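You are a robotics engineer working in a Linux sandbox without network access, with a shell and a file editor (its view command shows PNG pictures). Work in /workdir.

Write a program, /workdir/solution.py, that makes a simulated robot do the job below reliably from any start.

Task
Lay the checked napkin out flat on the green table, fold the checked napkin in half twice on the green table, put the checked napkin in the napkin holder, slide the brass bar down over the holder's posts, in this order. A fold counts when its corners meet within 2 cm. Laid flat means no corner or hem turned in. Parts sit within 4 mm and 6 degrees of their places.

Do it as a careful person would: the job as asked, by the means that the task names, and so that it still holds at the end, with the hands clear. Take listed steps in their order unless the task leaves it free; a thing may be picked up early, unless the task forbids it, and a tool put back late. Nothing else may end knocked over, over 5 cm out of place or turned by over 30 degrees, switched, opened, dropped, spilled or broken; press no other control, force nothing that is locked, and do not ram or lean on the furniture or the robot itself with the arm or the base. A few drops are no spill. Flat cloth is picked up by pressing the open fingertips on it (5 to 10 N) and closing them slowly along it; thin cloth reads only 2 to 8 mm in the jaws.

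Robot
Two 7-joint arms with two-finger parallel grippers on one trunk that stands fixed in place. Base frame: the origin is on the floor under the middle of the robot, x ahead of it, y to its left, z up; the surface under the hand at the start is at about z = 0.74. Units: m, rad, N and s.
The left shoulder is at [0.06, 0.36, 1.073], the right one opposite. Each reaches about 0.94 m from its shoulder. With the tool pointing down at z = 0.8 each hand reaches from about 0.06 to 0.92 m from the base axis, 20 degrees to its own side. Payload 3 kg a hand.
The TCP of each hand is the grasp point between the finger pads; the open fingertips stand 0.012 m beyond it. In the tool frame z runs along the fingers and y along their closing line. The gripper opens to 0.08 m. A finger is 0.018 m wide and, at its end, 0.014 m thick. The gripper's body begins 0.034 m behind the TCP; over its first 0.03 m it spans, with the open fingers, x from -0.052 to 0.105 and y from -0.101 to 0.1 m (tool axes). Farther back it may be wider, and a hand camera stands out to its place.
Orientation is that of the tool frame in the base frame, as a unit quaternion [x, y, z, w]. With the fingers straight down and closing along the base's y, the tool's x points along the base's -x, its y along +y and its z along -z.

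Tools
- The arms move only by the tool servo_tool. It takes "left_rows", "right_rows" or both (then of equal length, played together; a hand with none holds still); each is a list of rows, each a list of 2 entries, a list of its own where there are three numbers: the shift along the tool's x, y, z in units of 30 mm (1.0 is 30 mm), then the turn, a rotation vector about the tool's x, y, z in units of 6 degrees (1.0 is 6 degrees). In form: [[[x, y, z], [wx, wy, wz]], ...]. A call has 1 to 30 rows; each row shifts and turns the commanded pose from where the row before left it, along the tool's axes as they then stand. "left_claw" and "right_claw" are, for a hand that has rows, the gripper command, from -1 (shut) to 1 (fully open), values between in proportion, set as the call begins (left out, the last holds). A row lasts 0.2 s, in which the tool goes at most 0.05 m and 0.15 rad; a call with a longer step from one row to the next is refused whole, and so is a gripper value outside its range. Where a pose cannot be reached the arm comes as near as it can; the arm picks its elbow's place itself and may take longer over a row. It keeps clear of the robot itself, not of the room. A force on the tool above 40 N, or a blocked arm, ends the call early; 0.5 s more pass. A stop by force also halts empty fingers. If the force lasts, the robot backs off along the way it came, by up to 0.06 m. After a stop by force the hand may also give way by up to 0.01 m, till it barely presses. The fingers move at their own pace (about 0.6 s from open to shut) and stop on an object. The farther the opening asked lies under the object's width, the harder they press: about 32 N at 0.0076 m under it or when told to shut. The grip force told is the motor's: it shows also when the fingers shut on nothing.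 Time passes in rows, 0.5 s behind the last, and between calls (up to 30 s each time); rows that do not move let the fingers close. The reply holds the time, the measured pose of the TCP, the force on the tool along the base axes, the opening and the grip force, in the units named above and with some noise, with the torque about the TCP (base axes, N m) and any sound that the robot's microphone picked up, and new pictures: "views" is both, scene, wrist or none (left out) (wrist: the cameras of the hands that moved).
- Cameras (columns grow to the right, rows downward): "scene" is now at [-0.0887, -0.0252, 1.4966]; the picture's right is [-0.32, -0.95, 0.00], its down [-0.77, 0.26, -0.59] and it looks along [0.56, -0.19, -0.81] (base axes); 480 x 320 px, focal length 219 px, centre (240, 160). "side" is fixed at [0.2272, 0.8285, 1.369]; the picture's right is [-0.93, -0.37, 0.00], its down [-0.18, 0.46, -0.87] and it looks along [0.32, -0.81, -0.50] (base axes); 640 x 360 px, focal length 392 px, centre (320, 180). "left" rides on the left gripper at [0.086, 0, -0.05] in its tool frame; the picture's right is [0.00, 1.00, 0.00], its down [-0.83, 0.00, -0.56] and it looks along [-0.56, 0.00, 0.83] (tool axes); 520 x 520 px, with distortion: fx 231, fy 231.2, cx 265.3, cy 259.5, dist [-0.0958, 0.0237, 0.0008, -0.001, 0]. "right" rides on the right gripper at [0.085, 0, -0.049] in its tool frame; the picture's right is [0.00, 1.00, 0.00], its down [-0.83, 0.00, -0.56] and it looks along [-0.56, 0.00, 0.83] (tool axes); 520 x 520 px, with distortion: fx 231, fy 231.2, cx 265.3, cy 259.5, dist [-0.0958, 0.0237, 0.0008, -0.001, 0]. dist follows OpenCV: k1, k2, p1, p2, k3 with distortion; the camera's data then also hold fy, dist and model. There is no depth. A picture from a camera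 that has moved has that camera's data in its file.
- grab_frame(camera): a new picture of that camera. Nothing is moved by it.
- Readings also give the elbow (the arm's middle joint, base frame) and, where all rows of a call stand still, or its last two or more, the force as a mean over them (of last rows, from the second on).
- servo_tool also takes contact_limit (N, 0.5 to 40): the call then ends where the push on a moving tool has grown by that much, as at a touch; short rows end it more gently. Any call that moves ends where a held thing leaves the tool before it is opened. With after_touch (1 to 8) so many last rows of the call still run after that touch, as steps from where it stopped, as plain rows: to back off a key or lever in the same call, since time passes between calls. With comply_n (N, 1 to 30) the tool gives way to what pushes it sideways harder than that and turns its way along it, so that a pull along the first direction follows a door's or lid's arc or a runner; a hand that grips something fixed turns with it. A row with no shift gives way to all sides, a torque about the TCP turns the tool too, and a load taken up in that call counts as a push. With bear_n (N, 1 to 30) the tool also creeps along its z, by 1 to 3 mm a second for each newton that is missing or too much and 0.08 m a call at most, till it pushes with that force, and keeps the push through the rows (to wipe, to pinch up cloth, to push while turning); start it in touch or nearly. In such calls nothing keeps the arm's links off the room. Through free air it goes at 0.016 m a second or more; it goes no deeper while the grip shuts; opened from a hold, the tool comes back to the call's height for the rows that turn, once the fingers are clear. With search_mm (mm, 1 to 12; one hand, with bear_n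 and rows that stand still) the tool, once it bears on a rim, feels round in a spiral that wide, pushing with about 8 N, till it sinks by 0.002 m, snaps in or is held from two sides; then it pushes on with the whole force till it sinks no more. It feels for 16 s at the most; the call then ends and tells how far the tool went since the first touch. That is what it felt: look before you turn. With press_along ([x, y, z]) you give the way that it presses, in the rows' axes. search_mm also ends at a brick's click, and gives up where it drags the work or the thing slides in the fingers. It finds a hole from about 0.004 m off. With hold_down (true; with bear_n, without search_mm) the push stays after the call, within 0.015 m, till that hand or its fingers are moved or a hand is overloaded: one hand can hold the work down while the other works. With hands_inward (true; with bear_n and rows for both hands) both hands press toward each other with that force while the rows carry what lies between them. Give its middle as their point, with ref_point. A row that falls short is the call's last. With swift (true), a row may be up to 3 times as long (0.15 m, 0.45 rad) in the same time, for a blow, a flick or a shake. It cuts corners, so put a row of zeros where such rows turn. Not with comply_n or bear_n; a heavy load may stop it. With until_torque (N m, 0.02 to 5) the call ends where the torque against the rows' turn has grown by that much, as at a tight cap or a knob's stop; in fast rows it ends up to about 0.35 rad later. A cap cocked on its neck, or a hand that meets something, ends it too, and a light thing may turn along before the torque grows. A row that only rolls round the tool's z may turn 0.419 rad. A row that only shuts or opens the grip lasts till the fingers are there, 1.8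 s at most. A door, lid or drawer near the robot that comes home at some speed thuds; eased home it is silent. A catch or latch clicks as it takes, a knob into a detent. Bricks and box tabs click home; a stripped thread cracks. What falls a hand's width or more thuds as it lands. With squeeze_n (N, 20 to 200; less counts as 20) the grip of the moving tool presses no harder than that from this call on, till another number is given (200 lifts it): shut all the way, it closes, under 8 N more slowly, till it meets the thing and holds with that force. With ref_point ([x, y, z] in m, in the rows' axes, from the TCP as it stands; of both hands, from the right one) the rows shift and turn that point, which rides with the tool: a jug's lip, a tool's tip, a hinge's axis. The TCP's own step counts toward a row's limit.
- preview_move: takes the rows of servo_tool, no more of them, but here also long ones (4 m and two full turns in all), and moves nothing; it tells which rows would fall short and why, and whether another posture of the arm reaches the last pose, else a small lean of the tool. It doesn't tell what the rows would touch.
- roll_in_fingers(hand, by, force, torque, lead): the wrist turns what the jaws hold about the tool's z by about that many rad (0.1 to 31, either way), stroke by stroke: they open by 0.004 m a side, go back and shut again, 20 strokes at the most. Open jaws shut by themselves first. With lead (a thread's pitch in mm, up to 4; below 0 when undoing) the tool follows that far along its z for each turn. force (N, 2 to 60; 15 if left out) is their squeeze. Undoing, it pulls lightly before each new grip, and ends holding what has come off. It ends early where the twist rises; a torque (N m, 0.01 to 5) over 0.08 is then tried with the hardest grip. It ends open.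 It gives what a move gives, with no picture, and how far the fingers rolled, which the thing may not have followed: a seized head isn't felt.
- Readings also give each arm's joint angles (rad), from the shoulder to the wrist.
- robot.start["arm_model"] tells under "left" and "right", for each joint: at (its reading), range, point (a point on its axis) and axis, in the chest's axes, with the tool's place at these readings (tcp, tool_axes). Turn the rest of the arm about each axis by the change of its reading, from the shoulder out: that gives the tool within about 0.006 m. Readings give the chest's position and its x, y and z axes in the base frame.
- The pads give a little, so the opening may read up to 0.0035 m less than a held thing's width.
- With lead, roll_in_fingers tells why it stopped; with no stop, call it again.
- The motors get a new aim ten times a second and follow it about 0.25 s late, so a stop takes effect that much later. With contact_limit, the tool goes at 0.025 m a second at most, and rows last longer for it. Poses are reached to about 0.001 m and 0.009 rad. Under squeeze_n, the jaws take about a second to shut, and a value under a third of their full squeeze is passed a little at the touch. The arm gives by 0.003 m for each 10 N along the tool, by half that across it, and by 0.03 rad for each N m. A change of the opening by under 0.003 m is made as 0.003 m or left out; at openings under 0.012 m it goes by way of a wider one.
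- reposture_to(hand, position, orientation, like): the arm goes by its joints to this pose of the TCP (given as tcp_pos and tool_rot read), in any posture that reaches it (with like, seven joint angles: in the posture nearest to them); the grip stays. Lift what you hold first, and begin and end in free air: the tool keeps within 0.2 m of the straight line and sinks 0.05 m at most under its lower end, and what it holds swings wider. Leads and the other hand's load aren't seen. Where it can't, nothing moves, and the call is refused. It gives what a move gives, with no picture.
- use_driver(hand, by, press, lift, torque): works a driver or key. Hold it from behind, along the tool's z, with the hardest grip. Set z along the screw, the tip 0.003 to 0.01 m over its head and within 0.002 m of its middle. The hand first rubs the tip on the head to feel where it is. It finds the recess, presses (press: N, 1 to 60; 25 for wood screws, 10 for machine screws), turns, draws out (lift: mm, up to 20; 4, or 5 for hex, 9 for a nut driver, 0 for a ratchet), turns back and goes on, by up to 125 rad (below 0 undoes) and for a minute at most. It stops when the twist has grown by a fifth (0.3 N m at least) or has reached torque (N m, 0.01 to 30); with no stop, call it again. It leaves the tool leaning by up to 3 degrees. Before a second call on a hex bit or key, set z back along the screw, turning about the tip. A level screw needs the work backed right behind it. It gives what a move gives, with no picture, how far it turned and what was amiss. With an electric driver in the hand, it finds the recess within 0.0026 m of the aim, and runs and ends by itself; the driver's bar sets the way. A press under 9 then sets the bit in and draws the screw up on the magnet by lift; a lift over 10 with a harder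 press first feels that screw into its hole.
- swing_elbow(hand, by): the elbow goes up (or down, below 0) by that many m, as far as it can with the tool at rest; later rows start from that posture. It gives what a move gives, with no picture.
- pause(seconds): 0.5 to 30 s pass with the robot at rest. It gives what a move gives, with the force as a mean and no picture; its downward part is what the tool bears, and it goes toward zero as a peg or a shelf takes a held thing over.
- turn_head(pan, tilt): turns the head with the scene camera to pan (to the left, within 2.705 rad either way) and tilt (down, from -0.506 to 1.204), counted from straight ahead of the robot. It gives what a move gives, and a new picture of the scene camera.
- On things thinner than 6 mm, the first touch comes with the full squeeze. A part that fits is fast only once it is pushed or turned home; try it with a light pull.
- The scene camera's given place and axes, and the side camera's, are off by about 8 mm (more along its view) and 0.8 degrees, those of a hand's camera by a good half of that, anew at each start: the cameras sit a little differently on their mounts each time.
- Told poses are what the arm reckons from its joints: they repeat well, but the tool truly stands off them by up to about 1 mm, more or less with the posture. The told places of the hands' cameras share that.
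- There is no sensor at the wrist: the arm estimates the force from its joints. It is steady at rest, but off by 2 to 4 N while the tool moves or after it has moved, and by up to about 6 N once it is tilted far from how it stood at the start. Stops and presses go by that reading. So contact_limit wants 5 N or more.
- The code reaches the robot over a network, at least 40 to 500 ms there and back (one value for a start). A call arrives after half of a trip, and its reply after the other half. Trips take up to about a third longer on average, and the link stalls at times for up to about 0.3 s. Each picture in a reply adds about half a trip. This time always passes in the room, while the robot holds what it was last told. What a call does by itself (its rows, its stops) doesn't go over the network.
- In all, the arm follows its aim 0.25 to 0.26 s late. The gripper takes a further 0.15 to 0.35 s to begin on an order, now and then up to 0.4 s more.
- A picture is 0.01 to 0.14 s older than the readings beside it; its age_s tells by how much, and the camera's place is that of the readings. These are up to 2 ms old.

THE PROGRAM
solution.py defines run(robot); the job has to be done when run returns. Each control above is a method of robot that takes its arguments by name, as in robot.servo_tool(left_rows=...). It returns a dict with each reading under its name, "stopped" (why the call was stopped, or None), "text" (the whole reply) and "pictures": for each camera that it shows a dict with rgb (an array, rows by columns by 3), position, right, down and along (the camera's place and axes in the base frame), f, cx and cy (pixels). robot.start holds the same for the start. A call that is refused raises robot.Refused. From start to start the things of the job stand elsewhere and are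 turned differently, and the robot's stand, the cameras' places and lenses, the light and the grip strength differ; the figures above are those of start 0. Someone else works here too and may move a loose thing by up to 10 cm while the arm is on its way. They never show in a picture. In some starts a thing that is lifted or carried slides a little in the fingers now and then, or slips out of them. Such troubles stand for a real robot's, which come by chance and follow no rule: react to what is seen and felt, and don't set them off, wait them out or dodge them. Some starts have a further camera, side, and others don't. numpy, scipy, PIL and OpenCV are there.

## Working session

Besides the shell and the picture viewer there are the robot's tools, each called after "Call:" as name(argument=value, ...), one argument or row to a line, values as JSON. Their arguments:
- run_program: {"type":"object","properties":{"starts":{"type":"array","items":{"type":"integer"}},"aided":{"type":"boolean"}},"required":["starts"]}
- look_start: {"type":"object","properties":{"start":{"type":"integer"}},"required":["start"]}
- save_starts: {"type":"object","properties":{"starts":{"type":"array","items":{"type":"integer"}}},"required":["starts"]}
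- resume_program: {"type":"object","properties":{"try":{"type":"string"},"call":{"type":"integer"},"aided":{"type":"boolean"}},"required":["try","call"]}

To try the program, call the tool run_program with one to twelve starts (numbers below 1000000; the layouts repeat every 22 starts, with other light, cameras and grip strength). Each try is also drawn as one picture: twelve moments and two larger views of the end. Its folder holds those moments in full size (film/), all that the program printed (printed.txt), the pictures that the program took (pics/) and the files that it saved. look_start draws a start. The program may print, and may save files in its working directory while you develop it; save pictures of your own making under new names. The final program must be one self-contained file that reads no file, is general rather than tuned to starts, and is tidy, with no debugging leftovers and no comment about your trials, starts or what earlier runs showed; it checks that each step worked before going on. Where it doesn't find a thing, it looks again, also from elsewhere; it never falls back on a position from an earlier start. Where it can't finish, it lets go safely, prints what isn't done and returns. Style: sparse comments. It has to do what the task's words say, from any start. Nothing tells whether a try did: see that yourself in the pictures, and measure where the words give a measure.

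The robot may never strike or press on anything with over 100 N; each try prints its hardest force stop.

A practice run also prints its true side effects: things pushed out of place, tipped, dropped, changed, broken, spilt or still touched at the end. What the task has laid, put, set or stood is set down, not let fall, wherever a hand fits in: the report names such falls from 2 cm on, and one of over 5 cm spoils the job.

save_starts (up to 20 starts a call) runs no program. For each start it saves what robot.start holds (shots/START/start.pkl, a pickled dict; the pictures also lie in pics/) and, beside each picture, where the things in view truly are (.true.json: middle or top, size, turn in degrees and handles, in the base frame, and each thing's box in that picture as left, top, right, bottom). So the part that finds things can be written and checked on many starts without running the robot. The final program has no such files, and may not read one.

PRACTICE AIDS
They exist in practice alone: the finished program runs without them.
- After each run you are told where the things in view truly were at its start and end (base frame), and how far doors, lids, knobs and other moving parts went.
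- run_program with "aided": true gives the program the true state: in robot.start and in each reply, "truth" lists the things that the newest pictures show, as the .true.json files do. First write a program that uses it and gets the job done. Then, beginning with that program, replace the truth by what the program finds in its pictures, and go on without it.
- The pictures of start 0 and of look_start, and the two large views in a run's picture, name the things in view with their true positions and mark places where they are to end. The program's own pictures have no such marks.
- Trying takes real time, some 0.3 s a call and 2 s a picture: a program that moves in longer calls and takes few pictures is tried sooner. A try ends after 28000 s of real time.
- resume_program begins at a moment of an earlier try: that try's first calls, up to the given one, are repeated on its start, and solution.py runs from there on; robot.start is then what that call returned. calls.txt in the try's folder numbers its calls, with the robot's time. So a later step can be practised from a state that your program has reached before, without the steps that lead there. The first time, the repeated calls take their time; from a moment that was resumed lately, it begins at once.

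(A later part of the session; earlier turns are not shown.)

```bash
    """The x of the table's near edge, followed from a place on the table toward the robot."""
    grid = Grid(xy - [0.2, 0], (0.4, 0.1), 0.002)
    rgb, seen = view.sample(grid.at(TABLE))
    red, blue, _ = view.tints(cv2.blur(rgb, (3, 3)))
    green = (seen & (abs(red) < 0.1) & (abs(blue) < 0.12)).mean(1) > 0.5
    return grid.xy[ndimage.binary_opening(green, iterations=8).argmax(), 0, 0]
E
cat > src/cloth.py <<'E'


class Cloth(Station):
    """The ways to handle cloth. Grips give, for each hand, the fingertips' place and the rotation."""

    def __init__(self, robot):
        super().__init__(robot)
        self.missed = []

    def grip(self, hand, xy, yaw, partner=None):
        """The grip at this place, or None if the hand can't set both fingertips down there."""
        rot = stance(hand, xyz(xy, self.surface(xy) + 0.012), yaw, partner)
        if xy[0] < self.front + 0.02 or abs(rot.apply([0, 1, 0])[2]) > 0.03 or norm(yaw_lean(rot)[1]) > 28:
            return None
        return (np.array(xy), rot) if self.is_clear([(tip_at(xy, self.surface(xy), rot), rot)]) else None

    def single_grip(self, xy, closing):
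        yaw = either_way("right", xy, closing)
        return self.grip("right", xy, yaw) or self.grip("right", xy, comfortable("right", xy, yaw + 180))

    def double_grip(self, ends, shape=None):
        """Grips at both ends that close across the line between them, with the cameras facing apart where they can.
        Given the outline, they may turn and shift a little to get a hold."""
        chord, slack = heading(ends[1] - ends[0]), (0, 15, -15, 30, -30) if shape else (0,)
        if not -135 < chord < -20 or norm(ends[1] - SHOULDER["right"]) < 0.39:
            return None
        grips = {}
        for hand, end, other, yaws in zip(HANDS, ends, ends[::-1], ((chord, chord - 180), (chord + 180, chord))):
            for yaw in (comfortable(hand, end, yaw + off) for off in slack for yaw in yaws):
                if not grips.get(hand) and abs(wrap(yaw - chord, 180)) < max(slack) + 5 and self.grip(hand, end, yaw, other):
                    grips[hand] = self.grip(hand, shape.bite(end, yaw + 90) if shape else end, yaw, other)
            if not grips.get(hand):
                return None
        return grips if not shape or norm(grips["left"][0] - grips["right"][0]) > 0.16 else None

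    def over(self, grips, *heights):
        return {hand: [(tip_at(xy, self.surface(xy) + z, rot), rot) for z in heights] for hand, (xy, rot) in grips.items()}

    def approach(self, grips):
        return self.arcs({hand: way[0] for hand, way in self.over(grips, 0.06).items()})

    def reachable(self, grips):
        return bool(grips) and self.fits({hand: self.approach(grips)[hand] + way for hand, way in self.over(grips, 0.004).items()})

    def touch(self, grips, opening, forces):
        """Sets the fingertips on the cloth, each hand with its force."""
        bot = self.bot
        if not bot.move(self.approach(grips), **claws(grips, opening)):
            return False
        bot.move(self.over(grips, 0.02, 0.011, 0.006, 0.004, 0.0025, 0.001), step=0.015)
        for _ in range(8):
            lacks = {hand: force - bot.force(hand)[2] for hand, force in zip(grips, forces)}
            if all(abs(lack) < 1 + 0.15 * force for lack, force in zip(lacks.values(), forces)):
                break
            bot.move({hand: (bot.pos(hand) - np.clip(0.00022 * lack, -0.003, 0.003) * UP, None) for hand, lack in lacks.items()}, step=0.001)
        st(bot, 'touch')  #dev
        return True

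    def holds(self, hands, least=0.0008):
        return all(self.bot.gap(hand) > least for hand in hands)

    def pinch(self, grips, gaps=(BITE,), forces=(8, 8), anchor=(0, 0), least=0.0008):
        """Gathers cloth between the fingertips, closing through these gaps, and lifts it a little.
        With an anchor, a level direction, the finger on that side stays put while the other one comes to it."""
        bot, anchor = self.bot, xyz(anchor, 0)
        if not self.touch(grips, gaps[0], forces):
            self.missed += [xy for xy, _ in grips.values()]
            return False
        for wider, gap in zip(gaps, [*gaps[1:], 0]):
            if anchor.any():
                bot.shift(grips, *np.outer((0.3, 0.7, 1, 1), anchor) * (wider - max(gap, 0.004)) / 2, **claws(grips, gap))
            else:
                bot.jaws(grips, gap)
        for _ in range(3):
            if any(bot.gap(hand) > 0.008 for hand in grips):
                bot.jaws(grips, 0)
        st(bot, 'shut')  #dev
        held = self.holds(grips, least)
        bot.shift(grips, held * (0.03 * UP + 0.02 * anchor), step=0.01)
        st(bot, 'lift')  #dev
        if held and self.holds(grips):
            self.missed = []
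            return True
        log('MISS')  #dev
        self.missed += [xy for hand, (xy, _) in grips.items() if not self.holds([hand], least)]
        bot.move(self.over(grips, 0.006), step=0.01)
        self.let_go(grips, gaps[0])
        return False

    def let_go(self, hands, opening=0.07, away=(0, 0)):
        self.bot.jaws(hands, opening)
        self.bot.shift(hands, xyz(away, 0) * 0.015 + 0.01 * UP, xyz(away, 0) * 0.03 + 0.05 * UP, step=0.02)

    def stroke(self, grip, goal, force, turn=0, opening=0.08):
        """Presses the right fingertips on the cloth and slides it over the table, until they are at the goal."""
        bot = self.bot
        if self.touch({"right": grip}, opening, [force]):
            goal = bot.pos("right") + xyz(goal - grip[0], 0), level(turn) * grip[1]
            bot.move({"right": goal}, step=0.009, turn=4, **({"bear_n": force} if turn else {}))
            st(bot, 'stroked')  #dev
            bot.shift(["right"], 0.05 * UP, step=0.025)

    def chord(self):
        return (self.bot.tips("right") - self.bot.tips("left"))[:2]

    def abreast(self, stations):
        """Ways for both hands through stations: the left fingertips' place and height, and the heading to the right ones."""
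        ways = {hand: [] for hand in HANDS}
        for left, z, across in stations:
            ends = left, left + norm(self.chord()) * towards(across)
            for hand, xy, other in zip(HANDS, ends, ends[::-1]):
                yaw = yaw_lean(self.bot.rot(hand))[0] + across - heading(self.chord())
                rot = stance(hand, xyz(xy, TABLE + z + 0.012), comfortable(hand, xy, yaw), other)
                ways[hand].append((tip_at(xy, TABLE + z, rot), rot))
        return ways

    def carry(self, stations, step):
        return self.bot.move(self.abreast(stations), step=step)

    def lay(self, ways, step):
        """Goes down these ways; after a stop it still goes on to their ends, so that nothing is let go from high up."""
        if not self.bot.move(ways, step=step):
            self.bot.move({hand: way[-1] for hand, way in ways.items()}, step=step)
        st(self.bot, 'laid')  #dev

    def first_fitting(self, plans):
        """The first of these lists of stations that both hands can go through."""
        return next((stations for stations in plans if self.fits(self.abreast(stations))), plans[-1])


class Flattening(Cloth):
    """Opens the napkin step by step: by one tip while no hem shows, then by the ends of a hem."""

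    def __init__(self, robot):
        super().__init__(robot)
        self.moves_left = 80
        self.moves_left = DEV['moves']  #dev
        self.released, self.trailing = [], np.zeros(2)

    def doubt(self, xy):
        return sum(norm(xy - other) < 0.015 for other in self.missed)

    def corners(self, shape):
        """Near left, near right, far right and far left."""
        return shape.corners(-U - W)

    def trail(self, shape, tips):
        """Lifts the napkin by one tip and lays it down trailing, with its lowest corner on the track."""
        bot, options = self.bot, []
        middle = [dict(at=shape.centre - 0.045 * towards(a), inward=towards(a), score=-1) for a in (0, 45, 90, 135)]
        for tip in tips + middle:
            closing = heading(tip["inward"])
            grip = self.single_grip(shape.bite(tip["at"] + 0.045 * tip["inward"], closing), closing)
            if grip:
                cramped = max(0.43 - norm(grip[0] - SHOULDER["right"]), 0)
                worth = tip["score"] + 3 * norm(tip["at"] - shape.centre) - 0.5 * self.doubt(grip[0]) - 5 * cramped
                options.append((worth - 0.7 * tip.get("held", 0), grip, tip["score"]))
        if not options:
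            raise Failed("the napkin lies out of reach")
        _, grip, score = max(options, key=lambda option: option[0])
        draw(shape, tips, 'trail', [grip[0]])  #dev
        if not self.pinch({"right": grip}):
            return
        way, tail = towards(-68), self.track(0.19, 0.015)
        stations = [xyz(tail + s * way, TABLE + z) for s, z in ((-0.12, 0.47), (0.01, 0.37), (0.26, 0.09), (0.35, 0.03), (0.39, 0.017))]
        poses = [(p, stance("right", p, 25)) for p in stations]
        bot.move({"right": [(bot.pos("right") + 0.2 * UP, None), poses[0]]})
        self.lay({"right": poses[1:]}, 0.035)
        self.released, self.trailing = [(bot.pos("right")[:2], score)], np.zeros(2)
        self.let_go(["right"], away=way)
        self.napkin = tail + 0.2 * way

    def pairs(self, shape, tips, diagonals):
        """Ways to hold the napkin in two hands, the most promising first."""
        offers = []
        for a, b, odds in shape.hems(tips):
            along = unit(b["at"] - a["at"])
            odds -= (1.5 if shape.share > 0.6 else 0.5) * (left_of(along) @ self.trailing)
            offers.append((a, b, odds, [(0.024, inset) for inset in (0.04, 0.055, 0.07)]))
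        for a, b in itertools.combinations(tips if diagonals else [], 2):
            if norm(b["at"] - a["at"]) > 0.32:
                offers.append((a, b, 2 * (a["score"] + b["score"]) + 10 * min(norm(b["at"] - a["at"]), 0.4) - 7.5, [(0.04, 0)]))
        pairs = []
        for a, b, odds, insets in sorted(offers, key=lambda offer: -offer[2])[:8]:
            along = unit(b["at"] - a["at"])
            for short, inset in insets[:1 if shape.share < 0.55 else 3]:
                ends = [(tip["at"] + short * sense * along + inset * left_of(along), tip["score"]) for tip, sense in ((a, 1), (b, -1))]
                ends, scores = zip(*sorted(ends, key=lambda end: end[0] @ towards(-75)))
                grips = self.double_grip(ends, shape)
                if grips:
                    odds -= 1.5 * sum(self.doubt(xy) for xy, _ in grips.values())
                    break
            pairs.append(dict(odds=odds, ends=ends, scores=scores, grips=grips, hem=inset > 0, body=np.sign((ends[1] - ends[0]) @ along)))
        return sorted(pairs, key=lambda pair: -pair["odds"] - 1.2 * bool(pair["grips"]))

    def raise_taut(self, height, most):
        """Lifts what both hands hold and draws the right hand away until it is taut."""
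        bot, left, clear = self.bot, self.bot.tips("left")[:2], self.track(0.2, 0)
        self.carry([(left + 0.3 * (clear - left), 0.4 * height, heading(self.chord())), (clear, height, ACROSS)], 0.045)
        out = xyz(unit(self.chord()), 0)
        if most > norm(self.chord()) and self.holds(HANDS):
            if not bot.shift(["right"], out * (most - norm(self.chord())), step=0.01, contact_limit=6):
                bot.shift(["right"], -0.01 * out)
        log('   span %.3f' % norm(self.chord()))  #dev

    def spread(self, pair, opened, body):
        """Hangs the napkin between both hands and lays it down, trailing toward the far end (body 1) or the near end (-1)."""
        if not self.pinch(pair["grips"]):
            return False
        height = 0.3 if opened else 0.35
        self.raise_taut(height, 0.32 if opened else 0.41)
        way = ((0, height), (0.025, height - 0.035), (height - 0.08, 0.075), (height, 0.04), (0.41, 0.025), (0.44, 0.008))
        stations = self.first_fitting([[(self.track(scale * (0.44 - s if body > 0 else s), across), z, ACROSS) for s, z in way]
                                       for scale in (1, 0.95, 0.88, 0.8) for across in (0.024, 0.045)])
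        log('   stations', stations[0][0], stations[-1][0])  #dev
        self.carry(stations[:1], 0.035)
        self.lay(self.abreast(stations[1:]), 0.025)
        self.released = [(self.bot.pos(hand)[:2], score) for hand, score in zip(HANDS, pair["scores"])]
        self.let_go(HANDS, away=-body * U)
        self.trailing = body * U
        self.napkin = stations[-1][0] + 0.14 * (W + body * U)
        return True

    def draw_out(self, shape):
        """Draws the napkin by its trailing hem, which pulls the slack out that the grips have left."""
        corners = self.corners(shape)
        a, b = corners[2:] if self.trailing @ U > 0 else corners[:2]
        inward = left_of(unit(b - a))
        xy = shape.inside((a + b) / 2, inward, 0.016)
        grip = self.single_grip(xy, heading(b - a))
        draw(shape, [], 'drag', [xy])  #dev
        if grip:
            self.stroke(grip, xy - 0.13 * inward, 5)
            self.napkin, self.released = shape.centre - 0.1 * inward, []

    def fetch(self, shape, pair):
        """Draws the napkin over the table by one end of the pair, until both hands can reach the pair."""
        for distance, i, turn in itertools.product(np.arange(0.04, 0.3, 0.03), (0, 1), (0, -20, 20, -40, 40, -60, 60, -80, 80)):
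            xy, other = pair["ends"][i], pair["ends"][1 - i]
            out, axle = heading(xy - shape.centre), xy + 1.33 * (shape.centre - xy)
            goal = xy + distance * towards(out + turn)
            swing = wrap(heading(goal - axle) - out)
            follower = goal + norm(other - xy) * towards(heading(other - xy) + swing)
            if not (-0.01 < (goal - self.near) @ W < 0.04 and 0.05 < (goal - self.near) @ U < 0.36
                    and -115 < heading(follower - goal) < -35 and self.double_grip([goal, follower])):
                continue
            closing = heading(other - xy) + 90
            grip = self.single_grip(shape.bite(xy, closing), closing)
            if not grip or self.doubt(grip[0]):
                continue
            draw(shape, [], 'fetch%.1f' % pair['odds'], [*pair['ends'], goal])  #dev
            if self.pinch({"right": grip}):
                rot = tool(comfortable("right", goal, yaw_lean(grip[1])[0] + swing))
                self.lay(self.over({"right": (goal, rot)}, 0.015, 0.006), 0.02)
                self.released, self.trailing = [(goal, pair["scores"][i])], np.zeros(2)
                self.let_go(["right"], away=unit(goal - axle))
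                self.napkin = shape.centre + goal - xy
            return True
        return False

    def is_flat(self, shape, tips):
        corners = self.corners(shape)
        sides = np.linalg.norm(corners - np.roll(corners, 1, 0), axis=1)
        diagonals = np.linalg.norm(corners[:2] - corners[2:], axis=1)
        if shape.share > 0.9: log('flat?', sides, diagonals, '%.3f' % shape.share, np.array([min(tips, key=lambda t: norm(t['at'] - c))['blunt'] for c in corners]) * 1000, np.array([shape.halfway(*(shape.inside(p + 0.03 * left_of(unit(b - a)), unit(q - p), 0) for p, q in ((a, b), (b, a))))[1] for a, b in zip(corners, np.roll(corners, -1, 0))]))  #dev
        return sides.min() > SIDE - 0.016 and diagonals.min() > 1.414 * SIDE - 0.022 and shape.share > 0.965

    def flatten(self, usable):
        """Goes on until the napkin lies flat and usable gives something for its outline, which is then returned."""
        stale, best, slack = 0, 0, False
        while True:
            shape = self.survey()
            tips = shape.tips()
            log('SURVEY', self.moves_left, 'share %.3f' % shape.share, 'stale', stale)  #dev
            result = self.is_flat(shape, tips) and usable(shape)
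            if result:
                draw(shape, tips, 'FLAT')  #dev
                return result
            if not self.moves_left or time.time() - T0 > DEV['real']: draw(shape, tips, 'end'); self.moves_left = 0  #dev
            if not self.moves_left:
                raise Failed("the napkin did not come to lie flat")
            self.moves_left -= 1
            if slack and shape.share > 0.65:
                self.draw_out(shape)
                slack = False
                continue
            for xy, score in self.released if tips else ():
                tip = min(tips, key=lambda tip: norm(tip["at"] - xy) - 0.3 * norm(tip["at"] - shape.centre))
                tip.update(score=max(tip["score"], 0.8 * score), held=True)
            if shape.share > best + 0.08:
                stale, best = min(stale, 1), shape.share
            opened, slack = shape.share > 0.55, False
            least = (-3.5 if stale < 9 else 9) if opened else (-3, -2.5, -1.5, 0, 9)[min(stale, 4)]
            for pair in self.pairs(shape, tips, diagonals=not stale and shape.share < 0.62)[:5]:
                log('pair %.1f' % pair['odds'], pair['hem'], pair['body'], *pair['ends'], bool(pair['grips']))  #dev
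                if pair["odds"] < least:
                    continue
                if self.reachable(pair["grips"]):
                    flip = -1 if shape.share > 0.8 and stale % 3 == 0 and stale else 1
                    draw(shape, tips, ('diag' if not pair['hem'] else 'flip' if flip < 0 else 'near' if pair['body'] > 0 else 'far') + '%.1f' % pair['odds'], [g[0] for g in pair['grips'].values()])  #dev
                    opened &= pair["hem"]
                    slack = self.spread(pair, opened, flip * pair["body"] if opened else -1)
                elif pair["odds"] < -1 or not self.fetch(shape, pair):
                    continue
                stale += 1
                break
            else:
                self.trail(shape, tips)
                stale, best = 0, 0
E
cat > src/job.py <<'E'


class Job(Flattening):
    def __init__(self, robot):
        super().__init__(robot)
        self.done = 0

    def midline_grips(self, shape, insets):
        """Grips on the line that halves the napkin across the track, so far inside its left and its right edge."""
        corners, ends = self.corners(shape), []
        for near, far, sense, inset in zip(corners[:2], corners[:1:-1], (-1, 1), insets):
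            along = unit(far - near)
            inward = sense * left_of(along)
            a, b = (shape.inside(p + max(inset, 0.025) * inward, way, 0) for p, way in ((near, along), (far, -along)))
            middle, count = shape.halfway(a, b)
            log('   halfway %.1f count %.2f len %.3f' % ((middle - (a + b) / 2) @ along * 1000, count, norm(b - a)))  #dev
            middle = middle if abs(count - SIDE / CHECK) < 0.8 else (a + b) / 2
            ends.append(shape.inside(middle - 0.02 * inward, inward, 0) + inset * inward + 0.002 * along)
        grips = self.double_grip(ends)
        draw(shape, [], 'mid', ends)  #dev
        return grips if self.reachable(grips) else None

    def fold(self, grips, inset, **pinch):
        """Pinches the napkin up along its middle, so that its halves hang together, and lays them down."""
        if not self.pinch(grips, **pinch):
            return False
        gaps(self.bot, 'lifted')  #dev
        way = ((0, 0.19), (0.03, 0.155), (0.09, 0.11), (0.17, 0.06), (0.22, 0.035), (0.25, 0.022), (0.27, 0.013))
        up = grips["left"][0], 0.19, heading(self.chord())
        stations = self.first_fitting([[up] + [(self.track(top - s, inset + 0.005), z, ACROSS) for s, z in way]
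                                       for top in (0.42, 0.4, 0.38, 0.35)])
        self.carry(stations[:2], 0.03)
        self.bot.call("pause", seconds=1)
        gaps(self.bot, 'hang')  #dev
        self.lay(self.abreast(stations[2:]), 0.02)
        self.napkin = stations[-1][0] + self.chord() / 2 + 0.07 * U
        self.let_go(HANDS, 0.04)
        self.released, self.trailing = [], U
        return True

    def is_folded(self, shape, length):
        """Tells whether the outline is half a napkin wide and this long, with no layer standing out."""
        short, long = map(norm, shape.sides())
        log('folded?', '%.4f %.4f fill %.3f' % (short, long, shape.area / short / long)); gaps(self.bot, 'FOLDED', False); draw(shape, [], 'folded')  #dev
        return 0.145 < short < SIDE / 2 + 0.014 and length - 0.025 < long < length + 0.016 and shape.area > 0.85 * short * long

    def shove(self, shape, goal, axis, turn):
        """Slides the folded napkin to the goal by its middle, with the fingertips on this axis, and turns it."""
        xy = shape.box().mean(0)
        self.stroke((xy, tool(either_way("right", xy, axis + turn / 2) - turn / 2)), goal, 10, 1.06 * turn)
        self.napkin = goal

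    def fold_twice(self):
        """Tells whether both folds were made."""
        self.done = 0
        grips = self.flatten(lambda shape: self.midline_grips(shape, (0.035, 0.035)))
        self.done = 1
        if not self.fold(grips, 0.035, gaps=(0.045,)):
            return False
        for _ in range(5):
            shape = self.survey()
            if not self.is_folded(shape, SIDE):
                return False
            axis = heading(shape.sides()[1])
            turn = wrap(heading(U) - axis - 45, 180) + 45
            grips = abs(turn) < 15 and self.midline_grips(shape, (0.02, 0.014))
            if not grips:
                self.shove(shape, self.track(0.22, 0.095), axis, turn)
                self.trailing = -W
            elif self.fold(grips, 0.02, gaps=(0.08, 0.065, 0.05, 0.04, 0.03, 0.024, 0.018, 0.013), forces=(16, 12), least=0.0027):
                return True
        return False

    def stow(self):
        """Takes the folded napkin by its last fold and lays it into the holder; tells whether it lies there."""
        self.find_holder()
        for _ in range(4):
            shape = self.survey()
            if not self.is_folded(shape, SIDE / 2):
                return False
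            self.done = 2
            left, right = self.corners(shape)[:2]
            along = unit(right - left)
            inward = left_of(along)
            grips = self.double_grip([shape.inside(p, inward, 0) + 0.024 * inward for p in (left + 0.02 * along, right - 0.014 * along)])
            if not self.reachable(grips):
                self.shove(shape, self.track(0.24, 0.09), heading(along), wrap(ACROSS - heading(along)))
            elif self.pinch(grips, np.arange(0.056, 0.012, -0.008), (12, 10), inward) and self.bring(grips["left"][0], inward):
                return self.lies_in_holder()
        return False

    def bring(self, left, inward):
        """Carries what both hands hold into the holder, or back on the table if a hand loses it."""
        side, across = norm(self.chord()) / 2 - 0.003, self.holder[1] - 180
        lift = [(left + 0.11 * inward, z, heading(self.chord())) for z in (0.15, 0.25)]
        way = ((0.1, 0.25), (0.1, 0.181), (0.085, 0.161), (0.04, 0.126), (-0.02, 0.075), (-0.036, 0.05), (-0.042, 0.032))
        stations = [(self.in_holder(x, side), z, across) for x, z in way]
        held = self.carry(lift + stations[:1], 0.025) and self.holds(HANDS)
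        gaps(self.bot, 'over')  #dev
        if not held:
            stations = [(self.track(s, 0.03), z, ACROSS) for s, z in ((0.38, 0.25), (0.36, 0.16), (0.22, 0.04), (0.16, 0.013))]
        self.lay(self.abreast(stations), 0.02)
        self.napkin = self.bot.tips("left")[:2] + self.chord() / 2
        self.let_go(HANDS, 0.03)
        self.bot.shift(HANDS, 0.04 * UP)
        return held

    def lies_in_holder(self):
        self.find_holder()
        view = self.bot.view("right")
        keep(self.bot, view, 'in'); corners(self.bot); gaps(self.bot, 'STOWED', False); draw(Outline(view, self.holder[0], FLOOR + 0.006, (0.4, 0.4)), [], 'in')  #dev
        return True

    def bar_in_hand(self, expected):
        """The pose of the bar's top face in the tool's axes, measured near the expected one; None if it isn't there."""
        bot, view = self.bot, self.bot.view("right")
        p, rot = bot.pos("right"), bot.rot("right")
        top, turn = p + rot.apply(expected[0]), rot * expected[1]
        fits = [BAR.fit(view, top + turn.apply([slide, 0, 0]), turn, HELD) for slide in (0, -0.01, 0.01)]
        hole = np.linalg.norm(BAR.points - [-POST, 0, 0], axis=1) < 0.006
        top, turn, agrees = max(fits, key=lambda fit: fit[2][hole].mean())
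        keep(bot, view, 'held'); log('   INHAND %.2f' % agrees[hole].mean(), rot.inv().apply(top - p) - expected[0], (expected[1].inv() * rot.inv() * turn).as_rotvec(degrees=True), miss(bot, 'brass bar', (top, heading(turn.apply([1, 0, 0])))), bot.gap('right'))  #dev
        if agrees[hole].mean() > 0.5 and bot.gap("right") > 0.02:
            return rot.inv().apply(top - p), rot.inv() * turn
        return None

    def take_bar(self):
        """Grasps the bar so that the hand's camera sees one of its holes, and gives its pose in the hand, or None."""
        bot, (top, angle) = self.bot, self.bar
        rot = tool(angle, -16 * towards(angle))
        p = tip_at(top[:2] - 0.018 * towards(angle), top[2] - 0.012, rot)
        if not bot.move(self.arcs({"right": (p + 0.025 * UP, rot)}), **claws(["right"], 0.042)):
            return None
        held = None
        if bot.move({"right": (p, rot)}, step=0.005, contact_limit=8):
            bot.jaws(["right"], 0)
            held = self.bar_in_hand((rot.inv().apply(top - p), rot.inv() * level(angle)))
        st(bot, 'bar taken')  #dev
        if not held:
            self.let_go(["right"], 0.042)
        return held

    def bar_to(self, held, xy, z, angle):
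        """The hand's pose that puts the top face of the held bar there."""
        rot = level(angle) * held[1].inv()
        return xyz(xy, z) - rot.apply(held[0]), rot

    def thread_bar(self, held):
        """Slides the held bar down over the posts, or else puts it back where it lay."""
        bot, angle, above = self.bot, self.holder[1], POST_TOP + 0.024
        home = self.bar[0][:2], self.bar[1]
        way = [self.bar_to(held, home[0], above + 0.008, home[1]), self.bar_to(held, self.in_holder(0, 0), above, angle)]
        bot.move({"right": way}, step=0.02, turn=4)
        for x, y in ((0, 0), (0, 0), (0.002, 0), (-0.002, 0), (0, 0.002), (0, -0.002), (0.003, 0.003), (-0.003, -0.003)):
            measured = self.bar_in_hand(held)
            if not measured:
                break
            held = measured
            bot.move({"right": self.bar_to(held, self.in_holder(x, y), above, angle)}, step=0.01)
            log('   hover', x, y, bar_off(bot))  #dev
            bot.move({"right": self.bar_to(held, self.in_holder(x, y), SEATED - 0.003, angle)}, step=0.005, contact_limit=9)
            st(bot, 'bar down')  #dev
            if bot.pos("right")[2] + bot.rot("right").apply(held[0])[2] < SEATED + 0.008:
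                return
            bot.move({"right": self.bar_to(held, self.in_holder(x, y), above, angle)}, step=0.01)
        if bot.gap("right") > 0.02:
            bot.move({"right": [way[0], self.bar_to(held, home[0], self.bar[0][2] + 0.02, home[1])]}, step=0.02, turn=4)
            bot.shift(["right"], -0.025 * UP, step=0.005, contact_limit=8)

    def seat_bar(self):
        for _ in range(6):
            self.find_holder()
            self.find_bar()
            off = self.bar[0] - xyz(self.holder[0], SEATED)
            if norm(off[:2]) < 0.006 and off[2] < 0.005 and abs(self.bar[1] - self.holder[1]) < 3:
                return
            held = self.take_bar()
            if held:
                self.thread_bar(held)
                self.let_go(["right"], 0.042)
        raise Failed("the bar did not go over the posts")

    def work(self):
        self.find_layout()
        while not DEV['bar'] and not (self.fold_twice() and self.stow()):  #dev=while not (self.fold_twice() and self.stow()):
            if self.moves_left <= 0:
                raise Failed("the folds did not hold")
            self.moves_left -= 1
        self.done = 3
        self.seat_bar()
        self.done = 4

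    def withdraw(self):
        """Sets down whatever the hands hold and takes them clear."""
        bot = self.bot
        for hand in HANDS:
            if 0.0008 < bot.gap(hand) < 0.03:
                bot.move({hand: (xyz(bot.pos(hand), TABLE + 0.016), None)}, step=0.005, contact_limit=8)
                self.let_go([hand], 0.05)
        bot.move({hand: (xyz(bot.pos(hand), max(bot.pos(hand)[2], TABLE + 0.2)), None) for hand in HANDS})


STEPS = ("laying the napkin flat", "folding it twice", "putting it in the holder", "sliding the bar over the posts")


def run(robot):
    job = Job(robot)
    try:
        job.work()
    except (Failed, robot.Refused) as trouble:
        print(f"Stopped: {trouble}. Not done: {', '.join(STEPS[job.done:])}.")
    job.withdraw()
    log('END', job.done, 'real %.0f' % (time.time() - T0), 't %.0f' % job.bot.s['t'])  #dev
E
cat > src/xlib.py <<'E'

import time,pickle
np.set_printoptions(precision=3,suppress=True,linewidth=250,legacy='1.25')
T0=time.time()
DEV=dict(moves=80,real=2400,bar=False)
LOG=open('log.txt','w')
def log(*a):
    print(*a,file=LOG,flush=True)
def thing(b,name):
    return next((t for t in b.s.get('truth',None) or [] if t['name']==name),None)
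def st(b,tag):
    log(tag,'t%.0f'%b.s['t'],*[f"| {h[0]} {b.pos(h)} Fz{b.force(h)[2]} g{b.gap(h)} {b.s[h+'_grip_force']}" for h in HANDS if norm(b.pos(h)-PARKED)>.02])
def corners(b):
    n=thing(b,'checked napkin')
    if n: log('     K call',NCALL[0],'real %.0f'%(time.time()-T0),n['own_corners'],n['lies_open'],'top',n['top_z'])
    else: log('     K call',NCALL[0],'real %.0f'%(time.time()-T0),'[[]] 0 top')
def gaps(b,tag,look=True):
    if 'truth' not in b.s: return
    if look: b.view('right')
    n=thing(b,'checked napkin')
    if n:
        k=np.array(n['own_corners']); u=np.c_[[U,W,[0,0]],UP]; near=[(i,m) for i in range(4) for m in range(i) if norm(k[i]-k[m])<.12]
        log('   GAPS',tag,'max %.0f'%max([0]+[1000*norm((k[i]-k[m])[:2]) for i,m in near]),*['%d%d%s'%(i,m,(u@(k[i]-k[m])*1000).round().astype(int).tolist()) for i,m in near],'top',n['top_z'],'at',n['centre'][:2])
def miss(b,name,pose):
    t=thing(b,name)
    return t and np.r_[(pose[0]-t['centre'])[:2]*1000,(pose[0][2]-t['centre'][2])*1000,wrap(pose[1]-t['yaw'],180)].round(1)
def bar_off(b):
    if 'truth' not in b.s: return
    b.view('right'); t,h=thing(b,'brass bar'),thing(b,'napkin holder')
    return t and h and (np.subtract(t['centre'],h['centre'])*1000,wrap(t['yaw']-h['yaw'],90))
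_call=Bot.call
NCALL=[0]
def _logged(self,name,**a):
    r=_call(self,name,**a); NCALL[0]+=1
    extra=[l for l in r['text'].split('\n') if not l.startswith(('t:','left_','right_','chest','head','left joints allow','right joints allow','stops so far'))]
    if extra and name!='grab_frame': log('   !!',NCALL[0],name,r['t'],' / '.join(extra)[:220])
    return r
Bot.call=_logged
NPIC=[0]
def draw(o,tips=(),tag='',extra=()):
    if not o.found: return
    im=o.rgb.clip(0,255).astype(np.uint8).copy()
    for t in tips:
        c=tuple(o.grid.pixel(t['at']).round().astype(int).tolist())
        cv2.circle(im,c,4,(0,0,255) if t['score']>.3 else (255,255,0),1); cv2.putText(im,'%.0f'%(100*t['score']),(c[0]+5,c[1]),0,.6,(0,0,0),2)
    for p in extra: cv2.drawMarker(im,tuple(o.grid.pixel(p).round().astype(int).tolist()),(0,255,255),0,13,2)
    r,c=o.grid.pixel(o.centre)[::-1]
    im=cv2.getRectSubPix(im,(380,380),(float(c),float(r)))
    cv2.imwrite('d%02d_%s.png'%(NPIC[0],tag),im[:,:,::-1]); NPIC[0]+=1
NKEEP=[0]
def keep(b,view,tag):
    pickle.dump(dict({k:(v.astype(np.uint8) if k=='rgb' else v) for k,v in view.__dict__.items()},truth=b.s.get('truth')),open('k%02d_%s.pkl'%(NKEEP[0],tag),'wb')); NKEEP[0]+=1
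E
cat > mk.py <<'E'
# mk.py [final | key=value ...]
import sys,re,py_compile
final=sys.argv[1:]==['final']
parts=['base','vis','shape','hands','parts']+([] if final else ['xlib'])+['station','cloth','job']
out=[]
for p in parts:
    for l in open(f'/workdir/src/{p}.py'):
        if final and '#dev=' in l: l=re.match(' *',l).group()+l.split('#dev=')[1]
        elif final and '#dev' in l: continue
        out.append(l)
s=''.join(out)
if not final:
    for a in sys.argv[1:]:
        if '=' in a: s+='DEV.update(%s)\n'%a
        else: s+=open(f'/workdir/src/{a}.py').read()
open('/workdir/solution.py','w').write(s); py_compile.compile('/workdir/solution.py',doraise=True)
E
python3 - <<'E'
p='/workdir/src/base.py'; s=open(p).read()
s=s.replace('import numpy as np\nimport cv2\n','import itertools\n\nimport cv2\nimport numpy as np\n'); open(p,'w').write(s)
p='/workdir/src/parts.py'; s=open(p).read()
s=s.replace('''RIM, FLOOR, BAR_TOP = TABLE + 0.034, TABLE + 0.016, TABLE + 0.024
POST, POST_TOP = 0.114, TABLE + 0.078
LYING = np.array([0.02, 0.02, 0.005, 0.003, 0.003, 0.1])
''','''BOARD, FLOOR, RIM, POST_TOP = TABLE + np.array([0.01, 0.016, 0.034, 0.078])
BAR_TOP, SEATED = BOARD + 0.014, RIM + 0.014
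INSIDE, POST = 0.103, 0.114
LYING = np.array([0.02, 0.02, 0.005, 0.003, 0.003, 0.1])
HELD = np.array([0.02, 0.002, 0.001, 0.003, 0.01, 0.005])
'''); open(p,'w').write(s)
E
python3 mk.py bar=True; python3 -m pyflakes solution.py 2>&1 | head; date
```

```text
python3.13: No module named pyflakes
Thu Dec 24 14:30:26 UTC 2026
```

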